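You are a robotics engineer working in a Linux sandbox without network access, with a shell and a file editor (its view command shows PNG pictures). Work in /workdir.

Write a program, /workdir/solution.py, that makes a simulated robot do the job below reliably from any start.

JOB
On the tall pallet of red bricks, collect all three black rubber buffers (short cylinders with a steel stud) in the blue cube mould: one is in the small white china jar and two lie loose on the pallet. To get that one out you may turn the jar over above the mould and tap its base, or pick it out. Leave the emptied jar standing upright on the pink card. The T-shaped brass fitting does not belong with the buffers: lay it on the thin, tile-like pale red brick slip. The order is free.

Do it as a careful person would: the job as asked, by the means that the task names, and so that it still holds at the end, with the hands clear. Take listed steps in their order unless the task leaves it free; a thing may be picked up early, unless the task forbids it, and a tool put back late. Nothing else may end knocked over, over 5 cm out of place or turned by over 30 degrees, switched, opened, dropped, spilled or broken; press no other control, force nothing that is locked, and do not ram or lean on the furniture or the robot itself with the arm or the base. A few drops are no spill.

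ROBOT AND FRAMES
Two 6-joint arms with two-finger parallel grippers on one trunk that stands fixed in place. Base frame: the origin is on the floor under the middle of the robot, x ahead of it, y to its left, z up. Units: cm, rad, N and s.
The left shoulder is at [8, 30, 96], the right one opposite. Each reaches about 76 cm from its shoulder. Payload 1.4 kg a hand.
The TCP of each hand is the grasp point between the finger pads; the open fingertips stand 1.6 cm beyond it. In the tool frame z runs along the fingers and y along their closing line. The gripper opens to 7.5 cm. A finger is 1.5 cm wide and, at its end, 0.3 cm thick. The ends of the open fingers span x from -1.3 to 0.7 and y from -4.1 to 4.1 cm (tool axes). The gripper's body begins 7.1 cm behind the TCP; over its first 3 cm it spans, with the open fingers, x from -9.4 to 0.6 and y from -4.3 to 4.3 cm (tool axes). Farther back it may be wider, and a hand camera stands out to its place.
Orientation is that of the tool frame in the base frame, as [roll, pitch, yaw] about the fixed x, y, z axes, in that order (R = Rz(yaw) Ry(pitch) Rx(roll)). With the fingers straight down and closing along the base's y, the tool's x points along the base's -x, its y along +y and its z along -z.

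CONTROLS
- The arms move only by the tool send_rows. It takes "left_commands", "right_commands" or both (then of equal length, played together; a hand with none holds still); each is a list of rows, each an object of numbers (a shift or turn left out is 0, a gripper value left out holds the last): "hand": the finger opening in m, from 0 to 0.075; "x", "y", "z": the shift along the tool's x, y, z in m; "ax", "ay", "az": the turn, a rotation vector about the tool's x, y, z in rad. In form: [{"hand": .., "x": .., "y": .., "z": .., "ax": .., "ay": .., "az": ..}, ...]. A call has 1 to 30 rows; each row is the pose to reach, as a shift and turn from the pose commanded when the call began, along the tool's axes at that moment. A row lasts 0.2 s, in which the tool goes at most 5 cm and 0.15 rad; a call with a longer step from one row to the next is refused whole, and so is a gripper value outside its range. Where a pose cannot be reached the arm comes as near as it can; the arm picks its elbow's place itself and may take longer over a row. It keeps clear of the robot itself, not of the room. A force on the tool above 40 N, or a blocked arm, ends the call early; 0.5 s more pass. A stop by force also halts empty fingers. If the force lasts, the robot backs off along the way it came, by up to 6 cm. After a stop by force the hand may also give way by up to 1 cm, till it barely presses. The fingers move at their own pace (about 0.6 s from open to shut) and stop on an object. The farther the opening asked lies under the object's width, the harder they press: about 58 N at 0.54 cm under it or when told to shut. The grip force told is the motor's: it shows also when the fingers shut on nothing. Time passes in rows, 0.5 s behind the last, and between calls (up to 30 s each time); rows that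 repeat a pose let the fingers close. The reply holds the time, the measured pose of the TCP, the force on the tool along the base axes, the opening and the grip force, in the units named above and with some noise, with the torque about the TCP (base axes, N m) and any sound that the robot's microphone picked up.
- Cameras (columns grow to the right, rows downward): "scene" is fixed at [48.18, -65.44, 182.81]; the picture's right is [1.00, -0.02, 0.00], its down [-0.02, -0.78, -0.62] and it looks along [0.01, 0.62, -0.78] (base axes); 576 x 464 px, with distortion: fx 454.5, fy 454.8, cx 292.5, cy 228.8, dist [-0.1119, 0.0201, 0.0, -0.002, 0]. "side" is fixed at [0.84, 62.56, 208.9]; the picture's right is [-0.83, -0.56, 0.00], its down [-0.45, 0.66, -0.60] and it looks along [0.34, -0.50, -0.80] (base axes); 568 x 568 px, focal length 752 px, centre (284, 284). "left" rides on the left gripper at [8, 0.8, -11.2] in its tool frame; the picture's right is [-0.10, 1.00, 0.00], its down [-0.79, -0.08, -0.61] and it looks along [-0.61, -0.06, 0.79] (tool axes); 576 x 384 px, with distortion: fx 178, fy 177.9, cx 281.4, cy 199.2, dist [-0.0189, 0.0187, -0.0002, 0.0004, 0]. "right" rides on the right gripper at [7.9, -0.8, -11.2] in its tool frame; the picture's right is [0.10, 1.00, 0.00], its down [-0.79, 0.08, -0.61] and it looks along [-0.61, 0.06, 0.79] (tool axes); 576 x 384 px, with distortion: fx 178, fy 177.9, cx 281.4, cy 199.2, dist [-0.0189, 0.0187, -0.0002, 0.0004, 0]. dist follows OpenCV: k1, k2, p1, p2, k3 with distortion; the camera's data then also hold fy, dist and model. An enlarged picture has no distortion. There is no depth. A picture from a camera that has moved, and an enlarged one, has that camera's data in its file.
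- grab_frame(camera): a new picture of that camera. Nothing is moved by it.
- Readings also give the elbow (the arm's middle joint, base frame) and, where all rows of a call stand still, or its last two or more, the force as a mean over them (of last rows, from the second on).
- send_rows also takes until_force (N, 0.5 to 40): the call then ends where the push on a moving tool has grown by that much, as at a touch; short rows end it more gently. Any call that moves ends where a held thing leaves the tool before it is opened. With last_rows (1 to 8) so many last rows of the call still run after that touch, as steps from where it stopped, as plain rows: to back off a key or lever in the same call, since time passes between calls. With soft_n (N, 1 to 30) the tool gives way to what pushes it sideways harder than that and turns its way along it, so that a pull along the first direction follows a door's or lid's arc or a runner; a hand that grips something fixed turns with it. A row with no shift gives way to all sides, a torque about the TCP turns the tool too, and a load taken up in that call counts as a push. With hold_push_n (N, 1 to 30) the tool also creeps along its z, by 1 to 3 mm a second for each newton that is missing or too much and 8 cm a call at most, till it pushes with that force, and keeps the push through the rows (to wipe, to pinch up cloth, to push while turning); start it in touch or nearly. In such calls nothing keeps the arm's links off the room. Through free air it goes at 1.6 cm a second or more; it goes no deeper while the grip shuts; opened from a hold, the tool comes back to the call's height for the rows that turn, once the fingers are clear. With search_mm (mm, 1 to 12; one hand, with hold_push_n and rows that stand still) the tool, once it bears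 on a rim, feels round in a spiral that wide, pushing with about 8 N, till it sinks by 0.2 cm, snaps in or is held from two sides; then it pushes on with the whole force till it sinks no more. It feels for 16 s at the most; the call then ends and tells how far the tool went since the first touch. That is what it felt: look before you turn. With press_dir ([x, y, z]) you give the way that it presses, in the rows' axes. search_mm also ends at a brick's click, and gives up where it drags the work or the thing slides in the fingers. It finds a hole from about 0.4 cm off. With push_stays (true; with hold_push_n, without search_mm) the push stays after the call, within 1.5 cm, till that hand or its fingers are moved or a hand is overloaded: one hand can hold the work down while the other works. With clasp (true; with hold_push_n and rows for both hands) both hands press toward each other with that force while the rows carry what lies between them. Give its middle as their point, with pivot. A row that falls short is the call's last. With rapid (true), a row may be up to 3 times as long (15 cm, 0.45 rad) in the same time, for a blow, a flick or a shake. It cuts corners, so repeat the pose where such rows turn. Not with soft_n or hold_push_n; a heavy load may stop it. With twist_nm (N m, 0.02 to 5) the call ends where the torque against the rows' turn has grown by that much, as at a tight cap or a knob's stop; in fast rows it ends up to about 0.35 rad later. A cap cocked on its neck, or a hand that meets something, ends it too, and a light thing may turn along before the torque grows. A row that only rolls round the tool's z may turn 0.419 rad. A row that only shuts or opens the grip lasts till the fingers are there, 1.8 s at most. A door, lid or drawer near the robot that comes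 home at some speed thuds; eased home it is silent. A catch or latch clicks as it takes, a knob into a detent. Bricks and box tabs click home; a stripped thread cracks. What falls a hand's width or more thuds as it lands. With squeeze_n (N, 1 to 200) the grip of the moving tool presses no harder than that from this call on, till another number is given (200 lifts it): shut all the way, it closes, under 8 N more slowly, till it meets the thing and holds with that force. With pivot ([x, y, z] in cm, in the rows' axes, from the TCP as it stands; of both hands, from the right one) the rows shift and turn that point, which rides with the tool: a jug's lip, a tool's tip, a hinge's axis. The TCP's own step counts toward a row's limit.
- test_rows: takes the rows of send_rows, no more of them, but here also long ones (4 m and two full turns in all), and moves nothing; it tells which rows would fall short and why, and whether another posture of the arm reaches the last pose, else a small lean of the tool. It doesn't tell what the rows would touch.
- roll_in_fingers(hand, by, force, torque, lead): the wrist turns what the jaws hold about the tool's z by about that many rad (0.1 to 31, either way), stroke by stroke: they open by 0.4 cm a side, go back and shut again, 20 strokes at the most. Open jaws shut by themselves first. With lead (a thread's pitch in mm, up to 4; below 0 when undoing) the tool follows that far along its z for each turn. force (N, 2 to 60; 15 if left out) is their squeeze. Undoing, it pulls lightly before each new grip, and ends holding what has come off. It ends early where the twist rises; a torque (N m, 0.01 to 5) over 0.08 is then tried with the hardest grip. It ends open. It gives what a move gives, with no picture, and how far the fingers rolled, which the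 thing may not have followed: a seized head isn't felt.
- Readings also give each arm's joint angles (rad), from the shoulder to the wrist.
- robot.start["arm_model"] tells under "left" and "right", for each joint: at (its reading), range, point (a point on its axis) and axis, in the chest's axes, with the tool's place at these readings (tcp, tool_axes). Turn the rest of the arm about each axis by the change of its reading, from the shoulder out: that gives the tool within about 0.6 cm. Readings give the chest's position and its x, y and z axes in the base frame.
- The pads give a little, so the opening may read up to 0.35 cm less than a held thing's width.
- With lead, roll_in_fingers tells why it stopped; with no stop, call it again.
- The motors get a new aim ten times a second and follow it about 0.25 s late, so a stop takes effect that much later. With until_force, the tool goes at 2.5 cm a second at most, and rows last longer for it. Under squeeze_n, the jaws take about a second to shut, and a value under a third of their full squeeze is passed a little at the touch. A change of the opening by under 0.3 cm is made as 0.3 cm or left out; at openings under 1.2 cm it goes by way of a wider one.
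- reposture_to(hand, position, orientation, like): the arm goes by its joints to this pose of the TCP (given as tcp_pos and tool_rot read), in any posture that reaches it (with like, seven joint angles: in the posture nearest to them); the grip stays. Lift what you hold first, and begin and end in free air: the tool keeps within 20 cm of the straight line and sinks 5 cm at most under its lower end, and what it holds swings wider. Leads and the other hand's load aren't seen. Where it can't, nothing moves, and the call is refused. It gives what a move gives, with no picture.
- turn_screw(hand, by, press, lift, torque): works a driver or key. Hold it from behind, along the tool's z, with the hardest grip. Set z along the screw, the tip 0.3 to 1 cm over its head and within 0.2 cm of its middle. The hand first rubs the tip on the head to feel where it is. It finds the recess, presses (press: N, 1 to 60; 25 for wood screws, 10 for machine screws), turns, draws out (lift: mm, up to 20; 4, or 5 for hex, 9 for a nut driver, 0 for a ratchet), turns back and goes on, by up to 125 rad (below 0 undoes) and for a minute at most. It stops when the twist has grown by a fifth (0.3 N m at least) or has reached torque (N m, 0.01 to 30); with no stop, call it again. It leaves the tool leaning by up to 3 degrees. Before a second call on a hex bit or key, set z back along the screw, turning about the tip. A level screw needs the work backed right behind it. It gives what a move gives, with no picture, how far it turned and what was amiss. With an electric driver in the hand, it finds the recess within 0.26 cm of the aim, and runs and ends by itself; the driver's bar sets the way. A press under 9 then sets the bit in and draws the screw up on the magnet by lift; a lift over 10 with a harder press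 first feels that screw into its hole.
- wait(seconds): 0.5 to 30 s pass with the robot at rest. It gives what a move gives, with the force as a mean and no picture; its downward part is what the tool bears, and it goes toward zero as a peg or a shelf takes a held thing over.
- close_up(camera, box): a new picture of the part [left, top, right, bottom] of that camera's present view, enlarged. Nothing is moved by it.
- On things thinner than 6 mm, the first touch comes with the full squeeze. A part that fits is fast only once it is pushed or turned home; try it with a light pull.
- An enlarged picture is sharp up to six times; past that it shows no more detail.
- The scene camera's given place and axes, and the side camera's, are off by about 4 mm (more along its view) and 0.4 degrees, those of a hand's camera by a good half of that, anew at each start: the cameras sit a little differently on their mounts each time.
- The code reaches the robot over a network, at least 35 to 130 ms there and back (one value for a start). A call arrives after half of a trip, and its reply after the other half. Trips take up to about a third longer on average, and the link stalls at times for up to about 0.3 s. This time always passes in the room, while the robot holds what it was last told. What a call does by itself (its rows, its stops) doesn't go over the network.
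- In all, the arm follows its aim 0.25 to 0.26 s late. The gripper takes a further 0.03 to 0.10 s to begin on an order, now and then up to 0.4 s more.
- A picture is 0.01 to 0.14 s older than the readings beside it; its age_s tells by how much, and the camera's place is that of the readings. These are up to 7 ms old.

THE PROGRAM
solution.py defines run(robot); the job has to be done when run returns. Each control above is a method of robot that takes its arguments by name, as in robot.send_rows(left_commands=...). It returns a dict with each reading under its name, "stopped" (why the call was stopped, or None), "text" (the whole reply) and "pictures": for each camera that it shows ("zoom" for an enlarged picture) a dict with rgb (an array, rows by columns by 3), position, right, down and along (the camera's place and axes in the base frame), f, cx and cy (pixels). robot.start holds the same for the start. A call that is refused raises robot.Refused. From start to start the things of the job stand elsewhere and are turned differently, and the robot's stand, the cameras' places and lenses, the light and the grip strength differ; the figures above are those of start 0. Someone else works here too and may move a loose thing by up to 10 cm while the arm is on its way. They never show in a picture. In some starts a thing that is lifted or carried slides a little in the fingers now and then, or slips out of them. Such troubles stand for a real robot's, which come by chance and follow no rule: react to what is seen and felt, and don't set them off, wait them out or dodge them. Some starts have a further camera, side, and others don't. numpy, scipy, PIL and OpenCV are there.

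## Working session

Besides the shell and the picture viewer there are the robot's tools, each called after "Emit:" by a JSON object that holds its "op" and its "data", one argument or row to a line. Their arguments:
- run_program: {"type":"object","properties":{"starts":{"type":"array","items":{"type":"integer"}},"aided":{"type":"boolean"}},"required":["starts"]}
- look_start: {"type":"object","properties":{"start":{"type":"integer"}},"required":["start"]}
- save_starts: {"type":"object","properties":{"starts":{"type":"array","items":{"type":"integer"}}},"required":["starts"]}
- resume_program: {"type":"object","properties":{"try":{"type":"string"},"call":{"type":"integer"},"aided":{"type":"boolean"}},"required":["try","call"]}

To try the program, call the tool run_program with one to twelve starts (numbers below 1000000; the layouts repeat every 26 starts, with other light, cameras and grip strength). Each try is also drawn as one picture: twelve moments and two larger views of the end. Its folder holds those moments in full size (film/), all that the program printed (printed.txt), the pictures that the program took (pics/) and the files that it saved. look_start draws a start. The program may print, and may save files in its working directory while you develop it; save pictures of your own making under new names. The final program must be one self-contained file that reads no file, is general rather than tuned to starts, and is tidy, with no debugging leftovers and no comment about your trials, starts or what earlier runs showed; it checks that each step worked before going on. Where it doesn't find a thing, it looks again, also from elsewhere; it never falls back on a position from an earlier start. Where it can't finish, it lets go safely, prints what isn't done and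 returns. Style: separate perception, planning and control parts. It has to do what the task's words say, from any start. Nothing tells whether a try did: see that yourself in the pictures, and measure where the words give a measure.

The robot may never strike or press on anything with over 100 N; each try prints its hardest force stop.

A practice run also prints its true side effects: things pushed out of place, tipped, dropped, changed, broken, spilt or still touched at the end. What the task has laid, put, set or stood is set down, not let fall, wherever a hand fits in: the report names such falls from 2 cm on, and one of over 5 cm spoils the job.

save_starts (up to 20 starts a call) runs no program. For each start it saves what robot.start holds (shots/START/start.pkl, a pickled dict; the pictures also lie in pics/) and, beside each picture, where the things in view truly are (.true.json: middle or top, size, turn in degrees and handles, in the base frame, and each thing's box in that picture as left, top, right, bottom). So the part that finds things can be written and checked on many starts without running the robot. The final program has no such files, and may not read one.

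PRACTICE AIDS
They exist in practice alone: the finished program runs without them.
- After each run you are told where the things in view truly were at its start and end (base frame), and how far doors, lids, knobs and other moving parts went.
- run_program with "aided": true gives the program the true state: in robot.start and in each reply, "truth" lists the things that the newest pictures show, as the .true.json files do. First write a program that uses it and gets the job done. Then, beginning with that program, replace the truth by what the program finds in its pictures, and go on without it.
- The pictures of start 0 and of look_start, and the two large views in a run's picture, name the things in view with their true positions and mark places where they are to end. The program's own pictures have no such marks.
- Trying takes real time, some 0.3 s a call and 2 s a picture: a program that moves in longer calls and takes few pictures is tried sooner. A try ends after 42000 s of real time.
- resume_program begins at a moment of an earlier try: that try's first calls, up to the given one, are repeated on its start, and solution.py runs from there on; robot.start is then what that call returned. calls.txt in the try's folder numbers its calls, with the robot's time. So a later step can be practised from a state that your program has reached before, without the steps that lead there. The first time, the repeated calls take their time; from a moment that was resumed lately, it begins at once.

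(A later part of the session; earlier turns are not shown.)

```bash
cd /workdir && cat src/10_geometry.py src/20_models.py
```

```text
"""Collect three rubber buffers in the cube mould, stand the emptied jar on the
card and lay the brass tee on the brick slip.

Parts: geometry, models, perception, planning, control, and the job itself.
Lengths are in cm, angles in rad, poses are 4 x 4 matrices in the base frame.
"""
import copy
import itertools
from dataclasses import dataclass, field, replace
from functools import reduce

import cv2
import numpy as np
from scipy.spatial.transform import Rotation

# =============================================================================
# Geometry
# =============================================================================

UP = np.array([0.0, 0.0, 1.0])
DEG = np.pi / 180


def unit(v):
    v = np.asarray(v, float)
    return v / np.maximum(np.linalg.norm(v, axis=-1, keepdims=True), 1e-9)


def turn(vector):
    return Rotation.from_rotvec(vector).as_matrix()


def turn_of(matrix):
    return Rotation.from_matrix(matrix).as_rotvec()


def pose(position, axes=np.eye(3)):
    position = np.asarray(position, float)
    T = np.zeros(np.broadcast_shapes(position.shape[:-1], axes.shape[:-2]) + (4, 4))
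    T[..., :3, :3], T[..., :3, 3], T[..., 3, 3] = axes, position, 1.0
    return T


def flat_pose(x, y, z, yaw=0.0):
    return pose([x, y, z], about(2, yaw))


def inverse(T):
    back = np.swapaxes(T[..., :3, :3], -1, -2)
    return pose(-(back @ T[..., :3, 3:])[..., 0], back)


def apply(T, points):
    """Points (n x 3) moved by one pose, or by each of many."""
    return points @ np.swapaxes(T[..., :3, :3], -1, -2) + T[..., None, :3, 3]


def shifted(T, shift):
    return pose(T[..., :3, 3] + shift, T[..., :3, :3])


def nudged(T, change):
    """The pose shifted by change[:3] and turned about its origin by change[3:]."""
    return pose(T[:3, 3] + change[:3], turn(change[3:]) @ T[:3, :3])


def difference(T, origin):
    """The change by which nudged() turns the origin pose into T."""
    return np.r_[T[:3, 3] - origin[:3, 3], turn_of(T[:3, :3] @ origin[:3, :3].T)]


def yaw_of(T):
    return np.arctan2(T[..., 1, 0], T[..., 0, 0])


def about(axis, angles):
    """Turns about the x (0), y (1) or z (2) axis."""
    angles = np.asarray(angles, float)
    i, j = (axis + 1) % 3, (axis + 2) % 3
    R = np.zeros(angles.shape + (3, 3))
    R[..., axis, axis] = 1
    R[..., i, i] = R[..., j, j] = np.cos(angles)
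    R[..., j, i] = np.sin(angles)
    R[..., i, j] = -R[..., j, i]
    return R


def rotate(R, vectors):
    return (R @ np.asarray(vectors, float)[..., None])[..., 0]


def search(cost, low, high, count=120, rounds=12, near=None):
    """The cheapest point found in a box, and its cost, by differential evolution."""
    rng = np.random.default_rng(0)
    low, high = np.asarray(low, float), np.asarray(high, float)
    trials = rng.uniform(low, high, (6 * count, len(low)))
    if near is not None:
        trials = near + (trials - near) * np.linspace(0, 0.6, len(trials))[:, None]
    best, costs = trials[:0], np.zeros(0)
    for _ in range(rounds):
        trials, costs = np.r_[best, trials], np.r_[costs, cost(trials)]
        order = np.argsort(costs)[:count // 5]
        best, costs = trials[order], costs[order]
        a, b, c = rng.integers(len(best), size=(3, count))
        trials = np.clip(best[np.minimum(a, b)] + rng.uniform(0.3, 0.9, (count, 1)) * (best[b] - best[c])
                         + rng.normal(0, 0.01, (count, len(low))) * (high - low), low, high)
    return best[0], costs[0]


def lathe(profile, count=32):
    """Points of a solid of revolution about z from its (radius, height) pairs."""
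    a = np.linspace(0, 2 * np.pi, count, endpoint=False)
    return np.concatenate([np.c_[r * np.cos(a), r * np.sin(a), np.full(count, z)]
                           for r, z in profile])


def slab(half_x, half_y, heights, corner=0.0):
    """Points of an upright box with rounded corners."""
    ring = []
    for k, (sx, sy) in enumerate([(1, 1), (-1, 1), (-1, -1), (1, -1)]):
        for a in (k + np.linspace(0, 1, 4 if corner else 1)) * np.pi / 2:
            ring.append([sx * (half_x - corner) + corner * np.cos(a),
                         sy * (half_y - corner) + corner * np.sin(a)])
    return np.array([[x, y, z] for z in heights for x, y in ring])


def _depth(*excess):
    outside = np.sqrt(sum(np.maximum(e, 0) ** 2 for e in excess))
    return np.where(outside > 0, outside, reduce(np.maximum, excess))


def box_distance(p, half_x, half_y, low, high):
    """Signed distance of points from an upright box about the z axis."""
    return _depth(np.abs(p[..., 0]) - half_x, np.abs(p[..., 1]) - half_y,
                  np.maximum(low - p[..., 2], p[..., 2] - high))


def cylinder_distance(p, radius, low, high):
    return _depth(np.hypot(p[..., 0], p[..., 1]) - radius,
                  np.maximum(low - p[..., 2], p[..., 2] - high))


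# =============================================================================
# Models of the things and of the hand
# =============================================================================

PALLET_TOP = 94.5
BOARD_WIDTH = 15.5          # of the pallet's free boards in front of the bricks and to their left
BRICK_HEIGHT = 11.2
BRICK_TOP = PALLET_TOP + BRICK_HEIGHT

BUFFER_RADIUS, BUFFER_BODY, BUFFER_HEIGHT, STUD_RADIUS = 1.95, 2.9, 4.8, 0.39
MOULD_HALF, MOULD_INNER, MOULD_FLOOR, MOULD_HEIGHT = 5.8, 5.0, 0.8, 10.8
JAR_HEIGHT, JAR_FLOOR, JAR_MOUTH, JAR_RIM, JAR_BELLY = 6.5, 0.8, 3.4, 3.9, 4.45
TEE_RADIUS, TEE_REACH = 1.05, 2.35
CARD_HALF, CARD_HEIGHT = (6.35, 3.8), 0.2
SLIP_HALF, SLIP_HEIGHT = (10.0, 5.6), 1.8
THICK_HALF, THICK_HEIGHT = (11.9, 5.6), 5.7
BEVEL = 0.35                # of a brick's edges


@dataclass
class Part:
    """A convex piece whose outline shows in pictures."""
    points: np.ndarray
    cue: str                # picture cue that is higher inside the outline than outside
    hidden_by: tuple = ()   # other parts that swallow this one's outline
    weight: float = 1.0     # how surely its outline shows
    facing: np.ndarray = None   # a flat face shows only from this side


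@dataclass(eq=False)
class Shape:
    """A kind of thing. Its origin is the middle of its foot."""
    name: str
    level: float            # height of the surface that it stands on
    height: float
    radius: float
    parts: list
    distance: callable      # signed distance of points in its own frame
    symmetry: float = 0.0   # turn about z after which it looks the same; 0 if round
    skin: np.ndarray = None     # points of its surface, if it is ever carried
    usual: 'Shape' = None       # if this is a toppled form: the usual one,
    rest: np.ndarray = None     # and the pose of that in this one's frame

    @property
    def kind(self):
        return self.usual or self


@dataclass(eq=False)
class Thing:
    shape: Shape
    pose: np.ndarray
    seen: float = 0.0       # share of its outline that lay in the last pictures
    support: float = 0.0    # share of that which was found there
    spread: float = 1.0     # how far off its place may be
    tries: int = 0          # failed attempts to move it

    @property
    def kind(self):
        return self.shape.kind

    @property
    def place(self):
        return self.pose[:3, 3]

    @property
    def middle(self):
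        return self.place + self.pose[:3, 2] * self.shape.height / 2

    @property
    def hull(self):
        return apply(self.pose, np.concatenate([part.points for part in self.shape.parts]))

    def distance(self, points):
        T = self.pose.astype(points.dtype)
        return self.shape.distance((points - T[:3, 3]) @ T[:3, :3])


def _buffer_distance(p):
    return np.minimum(cylinder_distance(p, BUFFER_RADIUS, 0, BUFFER_BODY),
                      cylinder_distance(p, STUD_RADIUS, 0, BUFFER_HEIGHT))


def _mould_distance(p):
    return np.maximum(box_distance(p, MOULD_HALF, MOULD_HALF, 0, MOULD_HEIGHT),
                      -box_distance(p, MOULD_INNER, MOULD_INNER, -99, 99))


def _jar_distance(p):
    outer = np.interp(p[..., 2], [0, 3.2, 5.8], [3.0, JAR_BELLY, JAR_RIM])
    return np.maximum(cylinder_distance(p, outer, 0, JAR_HEIGHT),
                      JAR_MOUTH - np.hypot(p[..., 0], p[..., 1]))


def _tee_distance(p):
    p = p - UP * TEE_RADIUS
    return np.minimum(cylinder_distance(p[..., [1, 2, 0]], TEE_RADIUS, -TEE_REACH, TEE_REACH),
                      cylinder_distance(p[..., [0, 2, 1]], TEE_RADIUS, 0, TEE_REACH))


def _tee_parts():
    """The run lies along x and the branch along y; each ends in a wider socket."""
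    def tube(order, radius, start, end):
        return lathe([(radius, start), (radius, end)], 16)[:, order] + UP * TEE_RADIUS
    along_x, along_y = [2, 0, 1], [0, 2, 1]
    tubes = [tube(along_x, 0.87, -1.3, 1.3), tube(along_y, 0.87, 0, 1.3),
             tube(along_x, TEE_RADIUS, 1.3, TEE_REACH), tube(along_x, TEE_RADIUS, -TEE_REACH, -1.3),
             tube(along_y, TEE_RADIUS, 1.3, TEE_REACH)]
    return [Part(t, 'brass', tuple(j for j in range(5) if j != i)) for i, t in enumerate(tubes)]


def _block(name, level, half, height, parts):
    return Shape(name, level, height, float(np.hypot(*half)), parts,
                 lambda p: box_distance(p, *half, 0, height), np.pi)


def _pale_brick(name, half, height):
    body = np.r_[slab(*half, [BEVEL, height - BEVEL]), slab(*np.subtract(half, BEVEL), [0, height])]
    return _block(name, BRICK_TOP, half, height,
                  [Part(slab(*half, [height - BEVEL]), 'light', facing=UP), Part(body, 'pale', weight=0.4)])


def _toppled(shape, axes, symmetry):
    """A shape as it rests when it is turned about its middle."""
    rest = pose(-axes[:, 2] * shape.height / 2, axes)
    heights = apply(rest, shape.skin)[:, 2]
    rest = shifted(rest, -UP * heights.min())
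    parts = [replace(part, points=apply(rest, part.points), facing=None if part.facing is None else axes @ part.facing)
             for part in shape.parts]
    return Shape(shape.name, shape.level, np.ptp(heights), 2.6, parts,
                 lambda p: shape.distance(apply(inverse(rest), p)), symmetry, apply(rest, shape.skin), shape, rest)


BUFFER = Shape('buffer', PALLET_TOP, BUFFER_HEIGHT, BUFFER_RADIUS, [
    Part(lathe([(1.94, BUFFER_BODY - 0.13), (1.94, BUFFER_BODY)]), 'light', facing=UP),
    Part(lathe([(1.94, 0), (1.94, 0.16)]), 'light', facing=-UP),
    Part(lathe([(1.94, 0.16), (1.94, BUFFER_BODY - 0.13)]), 'dark', (0, 1))], _buffer_distance,
    skin=np.r_[lathe([(BUFFER_RADIUS, z) for z in (0, 1.5, BUFFER_BODY)], 16), [[0, 0, BUFFER_HEIGHT]]])
MOULD = Shape('mould', PALLET_TOP, MOULD_HEIGHT, 8.0, [
    Part(np.r_[slab(MOULD_HALF, MOULD_HALF, [0.4, 10.55], 0.9),
               slab(5.5, 5.5, [0.1, MOULD_HEIGHT], 0.7)], 'blue'),
    Part(slab(MOULD_INNER, MOULD_INNER, [MOULD_HEIGHT], 0.4), 'dark', weight=0.2, facing=UP)],
    _mould_distance, np.pi / 2)
JAR = Shape('jar', PALLET_TOP, JAR_HEIGHT, JAR_BELLY, [
    Part(lathe([(2.88, 0), (3.88, 1.7), (4.32, 2.5), (JAR_BELLY, 3.3), (4.36, 4.1), (4.14, 4.8), (3.8, 5.6)]),
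         'light', (1,)),
    Part(lathe([(3.8, 5.85), (3.96, 6.2), (3.75, JAR_HEIGHT)]), 'light', (0,)),
    Part(lathe([(JAR_MOUTH, 6.4)]), 'dark', weight=0.3, facing=UP)], _jar_distance,
    skin=lathe([(2.9, 0), (JAR_BELLY, 3.0), (JAR_RIM, JAR_HEIGHT)], 20))
TEE = Shape('tee', PALLET_TOP, 2 * TEE_RADIUS, 2.6, _tee_parts(), _tee_distance, 2 * np.pi,
            np.concatenate([part.points[::2] for part in _tee_parts()[2:]]))
CARD = _block('card', PALLET_TOP, CARD_HALF, CARD_HEIGHT, [Part(slab(*CARD_HALF, [CARD_HEIGHT]), 'pink', facing=UP)])
SLIP = _pale_brick('slip', SLIP_HALF, SLIP_HEIGHT)
THICK_BRICK = _pale_brick('thick brick', THICK_HALF, THICK_HEIGHT)
# The stack's origin is its front left corner; it reaches back along x and to the right.
STACK = Shape('stack', PALLET_TOP, BRICK_HEIGHT, 200.0, [],
              lambda p: box_distance(p - [50, -50, 0], 50, 50, 0, BRICK_HEIGHT))
PALLET = Shape('pallet', PALLET_TOP, 0.0, 200.0, [], lambda p: p[..., 2])
FLAT = (PALLET, CARD, SLIP)     # surfaces that things are set down on

LYING_BUFFER = _toppled(BUFFER, about(1, np.pi / 2), 2 * np.pi)
TEE_ON_BRANCH = _toppled(TEE, about(0, -np.pi / 2), np.pi)
TEE_ON_END = _toppled(TEE, about(1, np.pi / 2), 2 * np.pi)
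TOPPLED = {BUFFER: [LYING_BUFFER], TEE: [TEE_ON_BRANCH, TEE_ON_END]}


def holds(vessel, thing):
    """Whether the thing is inside the mould or the jar."""
    if thing.kind not in (BUFFER, TEE):
        return False
    x, y, _ = apply(inverse(vessel.pose), thing.middle[None])[0]
    if vessel.shape is MOULD:
        return max(abs(x), abs(y)) < MOULD_INNER
    return vessel.shape is JAR and np.hypot(x, y) < JAR_MOUTH


# A finger in the tool frame, as cross-sections: z, its -x edge, its thickness.
FINGER_EDGE = 0.65
FINGER_SECTIONS = np.array([[1.6, -0.6, 0.3], [0.0, -1.9, 0.6], [-1.4, -3.0, 1.0],
                            [-2.85, -4.2, 1.45], [-4.05, -5.8, 1.8], [-5.0, -7.9, 2.1],
                            [-5.5, -9.4, 2.25], [-7.0, -9.4, 2.25]])
PAD_AHEAD = 0.55            # how far ahead of the TCP the tips of tilted fingers grip
HAND_AXIS = -4.4            # tool x of the wrist's roll axis


def hand_blocks(opening):
    """Convex pieces of the hand (tool frame) that can hide things from its camera."""
    finger = np.array([[x, y, z] for z, edge, thick in FINGER_SECTIONS
                       for x in (FINGER_EDGE + 0.1, edge) for y in (-0.15, thick + 0.15)])
    finger[:, 1] += opening / 2
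    finger[:, 2] += 0.15
    body = np.r_[slab(5.2, 4.8, [-8.8, -6.8]), lathe([(3.0, -14.0)], 12)] + [HAND_AXIS, 0, 0]
    return [finger, finger * [1, -1, 1], body]


def finger_points(opening):
    """Points on the edges and faces of both fingers (tool frame)."""
    heights = np.r_[np.arange(1.6, -6.0, -0.6), -7.0]
    edges, thicks = (np.interp(-heights, -FINGER_SECTIONS[:, 0], FINGER_SECTIONS[:, k]) for k in (1, 2))
    finger = np.array([[x, opening / 2 + y, z] for z, edge, thick in zip(heights, edges, thicks)
                       for x, y in ((FINGER_EDGE, thick), (edge, thick), (FINGER_EDGE, 0), (edge, 0),
                                    ((FINGER_EDGE + edge) / 2, thick))])
    return np.r_[finger, finger * [1, -1, 1]]


# Balls (x, y, z, radius) that fill the hand's rail, motors, camera stalk and camera.
HAND_BALLS = np.array(
    [[x, y, -7.9, 0.95] for x in np.linspace(-8.6, -0.2, 7) for y in np.linspace(-3.5, 3.5, 6)
     if abs(x - HAND_AXIS) > 4 or abs(y) > 3]
    + [[HAND_AXIS, 0, z, 3.0] for z in (-11.0, -13.5, -16.0, -18.5)] + [[-9.0, 0, -16.6, 3.2]]
    + [[x, 0, -12.1, 1.0] for x in np.arange(-1, 7.5, 1.2)]
    + [[8.7, y, -12.1, 1.6] for y in (-0.8, 0.8)])
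LINK_RADIUS = 3.8
```

```bash
cd /workdir && cat src/30_perception.py
```

```text
# =============================================================================
# Perception
# =============================================================================

def white_balance(rgb):
    """Channel gains that make the commonest light, nearly grey colour of a picture grey."""
    pixels = cv2.blur(rgb, (5, 5)).reshape(-1, 3)[::3] + 1.0
    tints = np.log(pixels / pixels[:, 1:2])
    weights = pixels.min(1) ** 2 * (pixels.max(1) < 249)
    tint = np.zeros(3)
    for width in (0.15, 0.12, 0.09, 0.06, 0.05, 0.05):
        tint = np.average(tints, 0, weights * np.exp(-0.5 * ((tints - tint) ** 2).sum(1) / width ** 2) + 1e-9)
    return np.exp(tint.mean() - tint)


def ramp(value, low, high):
    return np.clip((value - low) / (high - low), 0, 1)


class View:
    """A picture with its camera as read, and its colour cues."""

    def __init__(self, picture, gains, masks=()):
        self.camera = pose(picture['position'],
                           Rotation.from_matrix(np.c_[picture['right'], picture['down'],
                                                      picture['along']]).as_matrix())
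        self.focal = np.array([picture['f'], picture.get('fy', picture['f'])])
        self.centre = np.array([picture['cx'], picture['cy']]) - 0.5
        self.lens = np.asarray(picture.get('dist', np.zeros(5)), float)
        self.rgb = picture['rgb']
        self.size = np.array(self.rgb.shape[1::-1])
        smooth = cv2.GaussianBlur(self.rgb.astype(np.float32), (0, 0), 0.7)
        red, green, blue = np.moveaxis(np.log(smooth * gains + 6).astype(np.float32), 2, 0)
        self.redness, self.yellowness, self.light = red - green, green - blue, blue
        self.redness += 0.12 * ((smooth[..., 0] > 247) & (smooth[..., 1] < 243))    # red is cut off there
        self.cues = {}
        self.screen = np.full(self.rgb.shape[:2], np.inf, np.float32)
        self.screen = self.screened(masks)

    def screened(self, bodies, camera=None):
        """For each pixel, the depth from which on the robot or one more convex body hides things."""
        screen = self.screen.copy()
        for points in bodies:
            pixels, depth = self.project(points, camera)
            if (depth > 0.5).sum() > 2:
                outline = cv2.convexHull(np.clip(pixels[depth > 0.5], -9e3, 9e3).astype(np.int32))
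                layer = cv2.fillConvexPoly(np.full_like(screen, np.inf), outline, float(depth.mean()))
                screen = np.minimum(screen, layer)
        return screen

    def behind(self, body):
        """This view with one more body in the way."""
        view = copy.copy(self)
        view.screen = self.screened([body])
        return view

    def cue(self, name):
        if name not in self.cues:
            r, y = self.redness, self.yellowness
            self.cues[name] = {
                'light': lambda: self.light,
                'dark': lambda: -self.light,
                'grey': lambda: ramp(-np.hypot(r + 0.03, y + 0.03), -0.2, -0.1),
                'blue': lambda: ramp(-r - y, 0.2, 0.9),
                'pink': lambda: ramp(r - 1.3 * y, 0.1, 0.5) * ramp(r, 0.0, 0.15) * ramp(-y, -0.15, 0),
                'brass': lambda: ramp(y - r, 0.08, 0.38) * ramp(r, -0.05, 0.08),
                'pale': lambda: ramp(-y, -0.3, -0.2) * ramp(y, -0.02, 0.05) * ramp(r - y, -0.01, 0.05) * ramp(r, 0.08, 0.15),
                'brick': lambda: ramp(r, 0.15, 0.22) * ramp(y, 0.0, 0.08) * ramp(r - y, -0.3, -0.2),
            }[name]()
        return self.cues[name]

    def project(self, points, camera=None):
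        """Pixels and depths of points; the camera stands as read unless given."""
        camera = self.camera if camera is None else camera
        p = (points - camera[:3, 3]) @ camera[:3, :3]
        depth = p[..., 2]
        x, y = p[..., 0] / np.maximum(depth, 0.3), p[..., 1] / np.maximum(depth, 0.3)
        k1, k2, p1, p2, _ = self.lens
        r2 = np.minimum(x * x + y * y, 5.0)
        scale = 1 + r2 * (k1 + r2 * k2)
        bent = np.stack([x * scale + 2 * p1 * x * y + p2 * (r2 + 2 * x * x),
                         y * scale + 2 * p2 * x * y + p1 * (r2 + 2 * y * y)], -1)
        return bent * self.focal + self.centre, depth

    def shows(self, pixels, depth, screen=None):
        """Which points lie in the picture and are not hidden."""
        inside = (depth > 1) & np.all((pixels >= 2) & (pixels <= self.size - 3), -1)
        index = np.clip(pixels, 0, self.size - 1).astype(int)
        return inside & (depth < (self.screen if screen is None else screen)[index[..., 1], index[..., 0]])

    def sample(self, name, pixels):
        flat = np.ascontiguousarray(pixels.reshape(-1, pixels.shape[-2], 2), np.float32)
        values = cv2.remap(self.cue(name), flat, None, cv2.INTER_LINEAR,
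                           borderMode=cv2.BORDER_REPLICATE)
        return values.reshape(pixels.shape[:-1])


OUTLINE_SAMPLES = 56


def outline_samples(camera, thing):
    """Per part: outline points in the thing's frame, their pixels' outward normals, the part."""
    local = inverse(thing.pose) @ camera
    hulls = {}
    for index, part in enumerate(thing.shape.parts):
        p = (part.points - local[:3, 3]) @ local[:3, :3]
        if p[:, 2].min() < 1.0:
            return []
        if part.facing is None or unit(local[:3, 3] - part.points.mean(0)) @ part.facing > 0.1:
            flat = (1000 * p[:, :2] / p[:, 2:]).astype(np.float32)
            order = cv2.convexHull(flat, returnPoints=False)[:, 0]
            hulls[index] = flat[order], part.points[order], p[order, 2]
    samples = []
    for index, (flat, corners, depth) in hulls.items():
        part = thing.shape.parts[index]
        edges = np.roll(flat, -1, 0) - flat
        lengths = np.linalg.norm(edges, axis=1)
        ends = np.cumsum(lengths)
        along = (np.arange(OUTLINE_SAMPLES) + 0.5) / OUTLINE_SAMPLES * ends[-1]
        i = np.searchsorted(ends, along)
        j = (i + 1) % len(flat)
        share = 1 - (ends[i] - along) / lengths[i]
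        spots = flat[i] + edges[i] * share[:, None]
        share = share / depth[j] / (share / depth[j] + (1 - share) / depth[i])
        points = corners[i] + (corners[j] - corners[i]) * share[:, None]
        normals = unit(edges[i][:, ::-1] * [1, -1])
        keep = np.ones(OUTLINE_SAMPLES, bool)
        for rim in (hulls[other][0] for other in part.hidden_by if other in hulls):
            outward = unit((np.roll(rim, -1, 0) - rim)[:, ::-1] * [1, -1])
            keep &= np.einsum('nmk,mk->nm', spots[:, None] - rim, outward).max(1) > 60 / depth.mean()
        samples.append((points[keep], normals[keep], part))
    return samples


def unobstructed(points, eye, obstacles):
    """Which points are seen from the eye past the obstacles."""
    steps = np.arange(0.6, min(40, np.linalg.norm(eye - points[0]) - 3), 0.5)
    rays = points[:, None] + unit(eye - points)[:, None] * steps[:, None]
    clear = np.ones(len(points), bool)
    for obstacle in obstacles:
        if obstacle.shape.height > 1 and (obstacle.distance(rays[::4, ::5]) < 2.0).any():
            clear &= obstacle.distance(rays).min(1) > 0.05
    return clear


def find_edges(view, cue, pixels, normals, reach):
    """Offsets along the normals, within reach (px), of the best falling edges; their strengths."""
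    taps = np.linspace(-1, 1, 25)
    offsets = reach[:, None] * taps
    gap = np.maximum(1.5, reach / 12)[:, None]
    across = normals[:, None, ::-1] * [1, -1]

    def profile(at):
        spots = pixels[:, None] + normals[:, None] * at[..., None]
        return sum(view.sample(cue, spots + across * k) for k in (-1.2, 0, 1.2)) / 3

    inner, outer = profile(offsets - gap), profile(offsets + gap)
    contrast = inner - outer
    # Blur spreads an edge evenly in brightness, not in its logarithm.
    sign = {'light': 1, 'dark': -1}.get(cue)
    fall = sign * (np.exp(sign * inner) - np.exp(sign * outer)) if sign else contrast
    peak = (fall[:, 1:-1] >= fall[:, :-2]) & (fall[:, 1:-1] >= fall[:, 2:])
    merit = np.where(peak, np.sqrt(np.maximum(contrast[:, 1:-1], 0)), 0) * np.exp(-0.7 * taps[1:-1] ** 2)
    rows, best = np.arange(len(pixels)), merit.argmax(1) + 1
    a, b, c = fall[rows, best - 1], fall[rows, best], fall[rows, best + 1]
    fine = np.clip(0.5 * (a - c) / np.minimum(a - 2 * b + c, -1e-6), -0.5, 0.5)
    return offsets[rows, best] + fine * reach / 12, np.where(merit.max(1) > 0, contrast[rows, best], 0)


@dataclass
class Sight:
    """Pictures taken by one camera from one place.

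    mount is the pose, as read, of what carries the camera; the true one is
    nudged(mount, error).
    """
    views: list
    mount: np.ndarray
    error: np.ndarray = field(default_factory=lambda: np.zeros(6))

    def camera(self, view, error=None):
        return nudged(self.mount, self.error if error is None else error) @ inverse(self.mount) @ view.camera


MIN_CONTRAST, MIN_SEEN, MIN_SUPPORT = 0.16, 0.35, 0.66
COARSE_TO_FINE = (2.0, 1.4, 1.0, 0.7, 0.5, 0.35, 0.35)


def fit_outlines(sight, things, spreads, camera_spread=np.zeros(6), reaches=COARSE_TO_FINE,
                 obstacles=()):
    """Move the things and the camera till the things' outlines lie on edges of the pictures.

    Each spread holds six standard deviations about the present pose, 0 for fixed.
    Updates the things and the sight's error.
    """
    scale = np.concatenate([camera_spread] + list(spreads)).reshape(-1, 6)
    free = np.argwhere(scale > 0)
    state = np.zeros_like(scale)
    first_error, first_poses = sight.error.copy(), [thing.pose for thing in things]

    def pixels_of(view, k, points, at):
        camera = sight.camera(view, first_error + at[0] * scale[0])
        return view.project(apply(nudged(first_poses[k], at[k + 1] * scale[k + 1]), points), camera)

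    for reach in reaches:
        slopes, gaps, widths, weights = [], [], [], []
        found, seen, total = np.zeros((3, len(things)))
        for view, (k, thing) in itertools.product(sight.views, enumerate(things)):
            camera = sight.camera(view)
            samples = outline_samples(camera, thing)
            if not samples:
                continue
            points, normals = (np.concatenate([s[i] for s in samples]) for i in (0, 1))
            cues = np.array([part.cue for rim, _, part in samples for _ in rim])
            worth = np.array([part.weight for rim, _, part in samples for _ in rim])
            pixels, depth = pixels_of(view, k, points, state)
            shown = view.shows(pixels, depth)
            if shown.any():
                others = [o for o in obstacles if o is not thing]
                shown &= unobstructed(apply(thing.pose, points), camera[:3, 3], others)
            total[k] = max(worth.sum(), 0.6 * OUTLINE_SAMPLES)
            if shown.sum() < 4:
                continue
            points, normals, cues, worth, pixels = (a[shown] for a in (points, normals, cues, worth, pixels))
            px_per_cm = view.focal[0] / depth[shown]
            window = np.maximum(2.5, min(reach, 0.6 * thing.shape.radius) * px_per_cm)
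            offset, strength = np.zeros((2, len(points)))
            for cue in set(cues):
                m = cues == cue
                offset[m], strength[m] = find_edges(view, cue, pixels[m], normals[m], window[m])
            good = (strength > MIN_CONTRAST) & view.shows(pixels + normals * offset[:, None], depth[shown])
            noise = np.hypot(0.5, 0.04 * px_per_cm)
            if worth.sum() >= 0.8 * seen[k]:
                seen[k], found[k] = worth.sum(), worth[good & (np.abs(offset) < np.hypot(1.2, 0.17 * px_per_cm))].sum()
            slope = np.zeros((len(points), len(free)))
            for column, (row, axis) in enumerate(free):
                if row in (0, k + 1):
                    at = state.copy()
                    at[row, axis] += 1e-3
                    slope[:, column] = ((pixels_of(view, k, points, at)[0] - pixels) * normals).sum(1) * 1e3
            slopes.append((slope / noise[:, None])[good])
            gaps.append((offset / noise)[good])
            widths.append(np.maximum(1.5, 0.25 * window / noise)[good])
            weights.append(0.3 * ramp(strength, 0, 2.5 * MIN_CONTRAST)[good])
        if slopes and len(free):
            slope, gap, width, weight = map(np.concatenate, (slopes, gaps, widths, weights))
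            now, step = state[tuple(free.T)], np.zeros(len(free))
            for widen in (2, 1, 1, 1):
                w = weight / (1 + ((gap - slope @ step) / (widen * width)) ** 2) ** 2 * (1.5 / width)
                step = np.linalg.solve(slope.T @ (slope * w[:, None]) + np.eye(len(free)),
                                       slope.T @ (w * gap) - now)
            state[tuple(free.T)] = now + step
        sight.error = first_error + state[0] * scale[0]
        for k, thing in enumerate(things):
            thing.pose = nudged(first_poses[k], state[k + 1] * scale[k + 1])
            thing.seen, thing.support = seen[k] / max(total[k], 1), found[k] / max(seen[k], 1)
```

```bash
cd /workdir && cat src/35_world.py src/40_kinematics.py
```

```text
def _buffer_hint(ring):
    plate = ring('light', 1.2, BUFFER_BODY)
    return (ring('grey', 1.2, BUFFER_BODY) * ramp(plate - ring('light', 0.4, 1.2, 2.0), 0.1, 1.2)
            * ramp(plate - ring('light', 2.8, BUFFER_BODY), -0.2, 0.8))


def _lying_buffer_hint(ring):
    body = ring('light', 0.8, BUFFER_RADIUS)
    return ramp(ring('light', 3.6, 1.0) - body, 0.1, 1.2) * ramp(-ring('blue', 0.8, BUFFER_RADIUS), -0.5, 0)


def _jar_hint(ring):
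    rim = ring('light', 3.65, 6.3)
    apart = ramp(rim - ring('light', 5.6, 5.0), 0, 1.2) + 0.5 * (1 - ring('grey', 5.6, 5.0))
    return (ring('grey', 3.65, 6.3) * ring('grey', 3.0, 4.5) * np.minimum(apart, 1) * ramp(rim, 3.9, 4.6)
            * ramp(rim - ring('light', 1.9, 4.0), -0.5, 0.4))


def _slip_hint(ring):
    top, around = ring('light', 3.5, SLIP_HEIGHT), ring('light', 13.0, 0.0)
    return (ring('pale', 4.5, SLIP_HEIGHT) * ring('pale', 2, SLIP_HEIGHT) * (0.3 + ring('pale', 8.5, SLIP_HEIGHT))
            * ramp(top - around, 0.0, 0.3) * ramp(ring('brick', 13.0, 0.0), 0.1, 0.4))


# How much a place looks like a shape, from mean cues on level rings about it.
HINTS = {
    BUFFER: _buffer_hint,
    LYING_BUFFER: _lying_buffer_hint,
    JAR: _jar_hint,
    SLIP: _slip_hint,
    MOULD: lambda ring: ring('blue', 5.3, 0.7) * ring('blue', 5.3, 10.3) * (1 - 0.5 * ring('blue', 9.5, 5.4)),
    TEE: lambda ring: ring('brass', 0.6, 1.0) * (0.5 + ring('brass', 1.7, 1.0)) * (1 - ring('brass', 4.5, 1.0)),
    CARD: lambda ring: ring('pink', 3.0, 0.2) * (0.4 + ring('pink', 5.5, 0.2)) * (1 - ring('pink', 9.5, 0.2)),
}


def hints(view, camera, shape, places, screen=None):
    toward = unit((camera[:3, 3] - places) * [1, 1, 0])

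    def ring(cue, radius, height, nearer=0.0):
        pixels, depth = view.project((places + toward * nearer)[:, None] + lathe([(radius, height)], 10), camera)
        shown = view.shows(pixels, depth, screen)
        return np.average(view.sample(cue, pixels), 1, shown + 1e-3)

    return HINTS.get(shape, HINTS[shape.kind])(ring) * view.shows(*view.project(places + UP * shape.height / 2, camera))


def on_level(spread, shape):
    """Spreads for fit_outlines of a thing that stands on its surface."""
    return np.array([spread, spread, 0, 0, 0, spread * 0.3 / shape.radius if shape.symmetry else 0])


def cover(view, camera, screen, shape, top):
    """The card or pale brick that covers its colour best, with its top near a point; and its misfit."""
    colour = 'pink' if shape is CARD else 'pale'
    corners = shape.parts[0].points
    rim = np.concatenate([np.linspace(a, b, 7)[1:-1] for a, b in zip(corners, np.roll(corners, 1, 0))])
    outward = np.sign(rim) * (np.abs(rim) == corners[0]) * [1, 1, 0]
    spots = np.concatenate([rim + outward * gap for gap in (-2.5, -0.7, 0.7, 1.5)])
    worth = np.repeat([0.4, 0.6, -0.6, -0.4], len(rim))

    def poses(choices):
        return pose(np.r_[top[:2], shape.level] + choices * [1, 1, 0], about(2, choices[:, 2]))

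    def cost(choices):
        pixels, depth = view.project(apply(poses(choices), spots), camera)
        return -np.where(view.shows(pixels, depth, screen), view.sample(colour, pixels) - 0.5, 0) @ worth

    choice, misfit = search(cost, [-shape.radius] * 2 + [-0.3], [shape.radius] * 2 + [np.pi], count=150, rounds=14)
    return Thing(shape, poses(choice[None])[0]), misfit


def guesses(view, camera, screen, shape, place):
    """Things that might stand at a place which looks like a shape."""
    top, eye = place + UP * shape.height, camera[:3, 3]
    if shape is CARD:
        return [cover(view, camera, screen, CARD, top)[0]]
    if shape is SLIP:       # the thick brick has the same colour
        higher = top + (eye - top) * (THICK_HEIGHT - SLIP_HEIGHT) / max(eye[2] - top[2], 8)
        covers = cover(view, camera, screen, SLIP, top), cover(view, camera, screen, THICK_BRICK, higher)
        return [min(covers, key=lambda found: found[1])[0]]
    return [Thing(shape, flat_pose(*place, yaw)) for yaw in np.arange(0, max(shape.symmetry, 0.1) - 0.01, 30 * DEG)]


def best_fit(sight, trials, obstacles):
    """The one of the trial things that can be fitted to the pictures best, or None."""
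    first = 3.0 if trials[0].shape not in FLAT else 1.2
    for reaches in (first * np.array([1, 0.75, 0.5, 0.33]), (0.7, 0.5, 0.35, 0.35)):
        for thing in trials:
            fit_outlines(sight, [thing], [on_level(3.0, thing.shape)], reaches=reaches, obstacles=obstacles)
        trials = sorted((t for t in trials if t.seen > MIN_SEEN), key=lambda t: -t.support)[:3]
    return trials[0] if trials else None


def find(sight, shape, centre, radius, obstacles):
    """Things of a shape that stand at the level of a centre, near it; the best supported first."""
    view = sight.views[0]
    camera = sight.camera(view)
    steps = np.arange(-radius, radius, min(1.0, shape.radius / 3.6))
    grid = np.stack(np.meshgrid(steps, steps, [0.0]), -1).reshape(-1, 3)
    places = grid[np.linalg.norm(grid, axis=1) < radius] + centre
    bulky = [o for o in obstacles if o.shape not in FLAT]
    for obstacle in bulky:
        places = places[obstacle.distance(places + UP * shape.height / 2) > min(1.0, shape.height / 2 - 0.1)]
    if shape is not SLIP:       # which is found before the stack that it lies on
        places = places[np.min([o.distance(places) for o in obstacles], 0) < 1.0]
    if not len(places):
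        return []
    screen = view.screened([o.hull for o in bulky if o.shape.parts and (radius > 5 or o.distance(centre) > 5)], camera)
    merit, found = hints(view, camera, shape, places, screen), []
    for stack in (o for o in obstacles if o.shape is STACK):
        x, y, _ = apply(inverse(stack.pose), places).T
        merit[np.maximum(-x, y) > BOARD_WIDTH + 2] *= 0.3       # beside the pallet
    for attempt in range(8):
        if merit.max() < 0.12 or attempt > 3 and found:
            break
        place = places[merit.argmax()]
        merit[np.linalg.norm(places - place, axis=1) < 1.2 * shape.radius] = 0
        thing = best_fit(sight, guesses(view, camera, screen, shape, place), obstacles)
        if thing and thing.support > (0.45 if shape is MOULD else MIN_SUPPORT):    # nothing else is blue
            found.append(thing)
    return sorted(found, key=lambda t: -t.support)


def rough_error(sight, things, spread):
    """The error of the sight with which the things' colours show where they should."""
    view = sight.views[0]
    camera, mount = sight.camera(view), nudged(sight.mount, sight.error)[:3, 3]

    def cost(changes):
        back = turn(-changes[:, 3:])
        merit = sum(hints(view, camera, t.shape, mount + rotate(back, t.place - mount - changes[:, :3]))
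                    for t in things if t.kind in HINTS)
        return 0.03 * ((changes / spread) ** 2).sum(1) - merit

    change = search(cost, -2.2 * spread, 2.2 * spread, count=200, rounds=12)[0]
    return difference(nudged(nudged(sight.mount, sight.error), change), sight.mount)


def fit_stack(sights, mould, things):
    """The brick stack, from the columns over the pallet whose foot and top both look like brick."""
    steps = np.arange(-70.0, 71.0)
    feet = np.stack(np.meshgrid(steps, steps, [0.0]), -1).reshape(-1, 3) + mould.place
    votes = np.zeros(len(feet))
    for sight in sights:
        view = sight.views[0]
        camera = sight.camera(view)
        screen = view.screened([t.hull for t in things if t.shape not in FLAT], camera)
        pixels, depth = view.project(feet[:, None] + UP * [[0.6], [BRICK_HEIGHT - 0.3]], camera)
        shown = view.shows(pixels, depth, screen)
        brick = view.sample('brick', pixels)
        votes += (brick * shown).min(1) - ((1 - brick) * shown).max(1)
    votes = np.tanh(votes).reshape(len(steps), -1).astype(np.float32)
    samples = np.stack(np.meshgrid(np.arange(-7.5, 20), np.arange(-45.5, 8, 1.5), [0.0]), -1).reshape(-1, 3)
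    signs = np.where((samples[:, 0] > 0) & (samples[:, 1] < 0), 1, -1)

    def corners(choice):
        return pose(np.c_[choice[:, :2], 0 * choice[:, 0]], about(2, choice[:, 2]))

    def cost(choice):
        cells = (apply(corners(choice), samples)[..., :2] - steps[0]).astype(np.float32)
        return -(cv2.remap(votes, cells, None, cv2.INTER_LINEAR) * signs).mean(1)

    choice, _ = search(cost, [-20, -15, -60 * DEG], [35, 45, 60 * DEG], count=150, rounds=25)
    return Thing(STACK, shifted(corners(choice[None])[0], mould.place))


class World:
    """What is known of the things on the pallet."""

    COUNTS = {MOULD: 1, JAR: 1, SLIP: 1, THICK_BRICK: 1, CARD: 1, TEE: 1, BUFFER: 3}
    WORK_AREA = np.array([52.0, 0.0, PALLET_TOP])

    def __init__(self):
        self.things = []
        self.pallet = Thing(PALLET, flat_pose(0, 0, PALLET_TOP))
        self.stack = None
        self.overviews = []
        self.fallen = set()     # kinds of things that may have toppled
        self.hideout = JAR      # the vessel in which a buffer that shows nowhere is taken to be

    @property
    def solids(self):
        return self.things + [s for s in (self.pallet, self.stack) if s]

    @property
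    def centre(self):
        return self.one(MOULD).place if self.one(MOULD) else self.WORK_AREA

    def all(self, shape):
        return [t for t in self.things if t.kind is shape]

    def one(self, shape):
        return next(iter(self.all(shape)), None)

    def lacking(self):
        return [shape for shape, count in self.COUNTS.items() if len(self.all(shape)) < count]

    def contents(self, vessel):
        return [t for t in self.things if holds(vessel, t)]

    def vessel_of(self, thing):
        return next((v for v in self.things if holds(v, thing)), None)

    def forget(self, thing):
        if self.contents(thing):
            self.hideout = thing.shape
        for gone in [thing] + self.contents(thing):
            self.things.remove(gone)

    def note_fall(self, thing, middle):
        """A carried thing has left the fingers at a point."""
        self.fallen.add(thing.kind)
        near = [v for v in self.all(MOULD) + self.all(JAR)
                if np.linalg.norm((middle - v.place)[:2]) < v.shape.radius + 2]
        if thing.kind is BUFFER and near:
            self.hideout = near[0].shape

    def presume(self):
        """Take a lacking buffer to be in the vessel that would hide it."""
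        vessel = self.one(self.hideout)
        if vessel and BUFFER in self.lacking():
            self.things.append(Thing(BUFFER, shifted(vessel.pose, UP * JAR_FLOOR)))
            self.hideout = None

    def fitted(self, sight, error, spread):
        """Copies of the sight and the things, fitted to each other from a first guess of the error."""
        sight, things = replace(sight, error=error), [replace(t) for t in self.things]
        fit_outlines(sight, things, [on_level(t.spread, t.shape) for t in things], spread,
                     obstacles=things + self.solids[len(things):])
        return sight, things

    def observe(self, sight, spread, focus=None):
        """Fit the sight's error and the known things; seek those that are not where they were."""
        def agreement(fit):
            return sum(t.seen * (t.support - 0.4) for t in fit[1])

        guess = sight.error
        for again in (True, False):
            fit = self.fitted(sight, guess, spread)
            if again and spread[0] > 0.4 and agreement(fit) < 0.4 * sum(t.seen for t in fit[1]):
                rough = rough_error(sight, self.things, spread)
                other = self.fitted(sight, rough, spread)
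                if agreement(other) > agreement(fit):
                    fit, guess = other, rough
            sight.error = fit[0].error
            for thing, found in zip(self.things, fit[1]):
                thing.seen, thing.support = found.seen, found.support
                if found.support > 0.5:
                    thing.pose = found.pose
            doubtful = [t for t in self.things if t.seen > (0.25 if t is focus else 0.5)
                        and t.support < (0.9 if t is focus and t.kind in self.fallen else 0.7)]
            if not (again and any([self.seek(sight, thing) for thing in doubtful])):
                break
        for thing in self.things:
            if thing.seen > 0.5 and thing.support > MIN_SUPPORT:
                steepness = unit(sight.views[0].camera[:3, 3] - thing.place)[2]
                thing.spread = min(thing.spread, max(0.15, 0.12 / max(steepness, 0.12)))

    def find(self, sight, kind, centre, radius, obstacles):
        """Things of a kind, in all the forms that it may have taken; the likeliest first."""
        forms = [kind] + (TOPPLED.get(kind, []) if kind in self.fallen else [])
        found = [thing for form in forms for thing in find(sight, form, centre, radius, obstacles)]
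        return sorted(found, key=lambda t: 0.03 * (t.shape is not kind) - t.support)

    def seek(self, sight, thing):
        """Look for a thing around its last place; whether it was found elsewhere."""
        vessel, contents = self.vessel_of(thing), self.contents(thing)
        if thing.shape is THICK_BRICK or vessel and vessel.shape is MOULD:
            return False
        others = [s for s in self.solids if s is not thing and s not in contents]
        for found in self.find(sight, thing.kind, thing.place, 2.0 if vessel else 13.0, others):
            if found.kind is thing.kind and found.support > thing.support + (0.12 if found.shape is thing.shape else 0.05):
                for inmate in contents:
                    inmate.pose, inmate.spread = shifted(inmate.pose, found.place - thing.place), 0.6
                thing.shape, thing.pose, thing.spread = found.shape, found.pose, 0.6
                return True
        return False

    def shows(self, thing):
        """Whether the last look showed the thing, or the vessel that it is in."""
        return any(t and t.seen > 0.2 and t.support > 0.5 for t in (thing, self.vessel_of(thing)))

    def prune(self):
        """Forget what the last look should have shown and did not."""
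        for thing in list(self.things):
            kept = thing not in self.things or self.vessel_of(thing) or thing.shape is MOULD and self.contents(thing)
            if thing.seen > 0.6 and thing.support < 0.4 and not kept:
                self.forget(thing)

    def discover(self, sight, anywhere=False):
        """Add the lacking things that the sight shows; anywhere, small ones also up on the bricks."""
        wanted = [(shape, shape.level) for shape in (MOULD, JAR, SLIP, CARD, TEE, BUFFER)]
        if anywhere:
            wanted += itertools.product((TEE, BUFFER), (BRICK_TOP + SLIP_HEIGHT, BRICK_TOP))
        for shape, level in wanted:
            if not {shape, THICK_BRICK if shape is SLIP else shape} & set(self.lacking()):
                continue
            for thing in self.find(sight, shape, np.r_[self.centre[:2], level], 44.0, self.solids):
                twins = [t for t in self.things if (t.shape in FLAT) == (thing.shape in FLAT)
                         and np.linalg.norm(t.place - thing.place) < 0.7 * max(t.shape.radius, thing.shape.radius)]
                if thing.kind in self.lacking() and not twins:
                    self.things.append(thing)

    def map_stack(self, sight):
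        self.overviews.append(sight)
        if self.one(MOULD):
            self.stack = fit_stack(self.overviews[-4:], self.one(MOULD), self.things)


def held_pose(sight, shape, held):
    """A carried thing's pose in the tool frame as the hand's pictures show it, or None."""
    tool = inverse(sight.views[0].camera) @ sight.mount     # in the camera's frame
    thing = Thing(shape, tool @ held)
    depth = 0.0 if shape.kind is BUFFER else 0.6                 # rubber narrows in a grip
    fit_outlines(Sight(sight.views, sight.mount, difference(tool, sight.mount)), [thing],
                 [np.r_[0.6, 0.6, depth, [8 * DEG] * 3]], reaches=COARSE_TO_FINE[1:])
    return inverse(tool) @ thing.pose if thing.seen > 0.25 and thing.support > 0.45 else None
# =============================================================================
# Kinematics
# =============================================================================

def tool_axes(heading, tilt):
    """The fingers point down, tilted up toward the heading, and close level across it."""
    return about(2, heading) @ about(1, np.pi - np.asarray(tilt))


class Kinematics:
    """One arm: base turn, shoulder, elbow, wrist pitch, wrist yaw and roll."""

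    def __init__(self, model, chest):
        self.used = [i for i, (low, high) in enumerate(model['range']) if high > low]
        self.limits, at, points, axes = (np.array(model[key])[self.used]
                                         for key in ('range', 'at', 'point', 'axis'))
        T, joints = np.eye(4), []
        for point, axis, change in zip(points + chest, unit(axes), [0, 0, 0, 0, np.pi / 2, 0] - at):
            R = turn(axis * change)
            T = T @ pose(point - R @ point, R)
            joints.append(apply(T, point[None])[0])
        base, shoulder, elbow, wrist, knuckle, roll = joints
        self.sign = np.sign(axes[0, 2])
        self.base = np.r_[base[:2], shoulder[2]]
        self.offset, self.upper = shoulder[0] - base[0], elbow[2] - shoulder[2]
        self.fore, self.link = np.linalg.norm(wrist - elbow), knuckle[2] - wrist[2]
        self.crook = np.arctan2(elbow[0] - wrist[0], wrist[2] - elbow[2])
        self.hand = apply(T, np.array([model['tcp']]) + chest)[0] - np.r_[roll[:2], knuckle[2]]

    def bearing(self, points):
        return np.arctan2(points[..., 1] - self.base[1], points[..., 0] - self.base[0])

    def joints(self, tools):
        """Joint angles for tool poses, and by how much the arm could still stretch."""
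        R = tools[..., :3, :3]
        knuckle = tools[..., :3, 3] - R @ self.hand
        yaw = self.bearing(knuckle)
        M = about(2, -yaw) @ R
        pitch = np.arctan2(M[..., 0, 2], M[..., 2, 2]) % (2 * np.pi)
        side = -np.arcsin(np.clip(M[..., 1, 2], -1, 1))
        roll = np.arctan2(M[..., 1, 0], M[..., 1, 1])
        out = np.linalg.norm((knuckle - self.base)[..., :2], axis=-1) - self.offset - self.link * np.sin(pitch)
        up = knuckle[..., 2] - self.base[2] - self.link * np.cos(pitch)
        span = np.hypot(out, up)
        bend = np.arccos(np.clip((span ** 2 - self.upper ** 2 - self.fore ** 2)
                                 / (2 * self.upper * self.fore), -1, 1))
        shoulder = np.arctan2(out, up) - np.arctan2(self.fore * np.sin(bend),
                                                    self.upper + self.fore * np.cos(bend))
        elbow = bend + self.crook
        angles = [self.sign * yaw, shoulder, elbow, pitch - shoulder - elbow,
                  np.pi / 2 + self.sign * side, self.sign * roll]
        return np.stack(angles, -1), self.upper + self.fore - span

    def place(self, angles):
        """Tool poses for joint angles, and the places of shoulder, elbow, wrist and knuckle."""
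        yaw, shoulder, elbow, wrist, side, roll = np.moveaxis(angles, -1, 0)
        swing, pitch = about(2, self.sign * yaw), shoulder + elbow + wrist
        chain = [self.base + swing[..., 0] * self.offset]
        for length, lean in ((self.upper, shoulder), (self.fore, shoulder + elbow - self.crook),
                             (self.link, pitch)):
            chain.append(chain[-1] + (swing @ about(1, lean))[..., 2] * length)
        R = swing @ about(1, pitch) @ about(0, self.sign * (side - np.pi / 2)) @ about(2, self.sign * roll)
        return pose(chain[-1] + R @ self.hand, R), np.stack(chain, -2)

    def strain(self, tools):
        """0 for poses well within reach, 1 at its end, more beyond."""
        angles, slack = self.joints(tools)
        room = np.minimum(angles - self.limits[:, 0], self.limits[:, 1] - angles).min(-1)
        return np.maximum(0, np.maximum(1 - slack / 1.6, 1 - room / (9 * DEG)))
```

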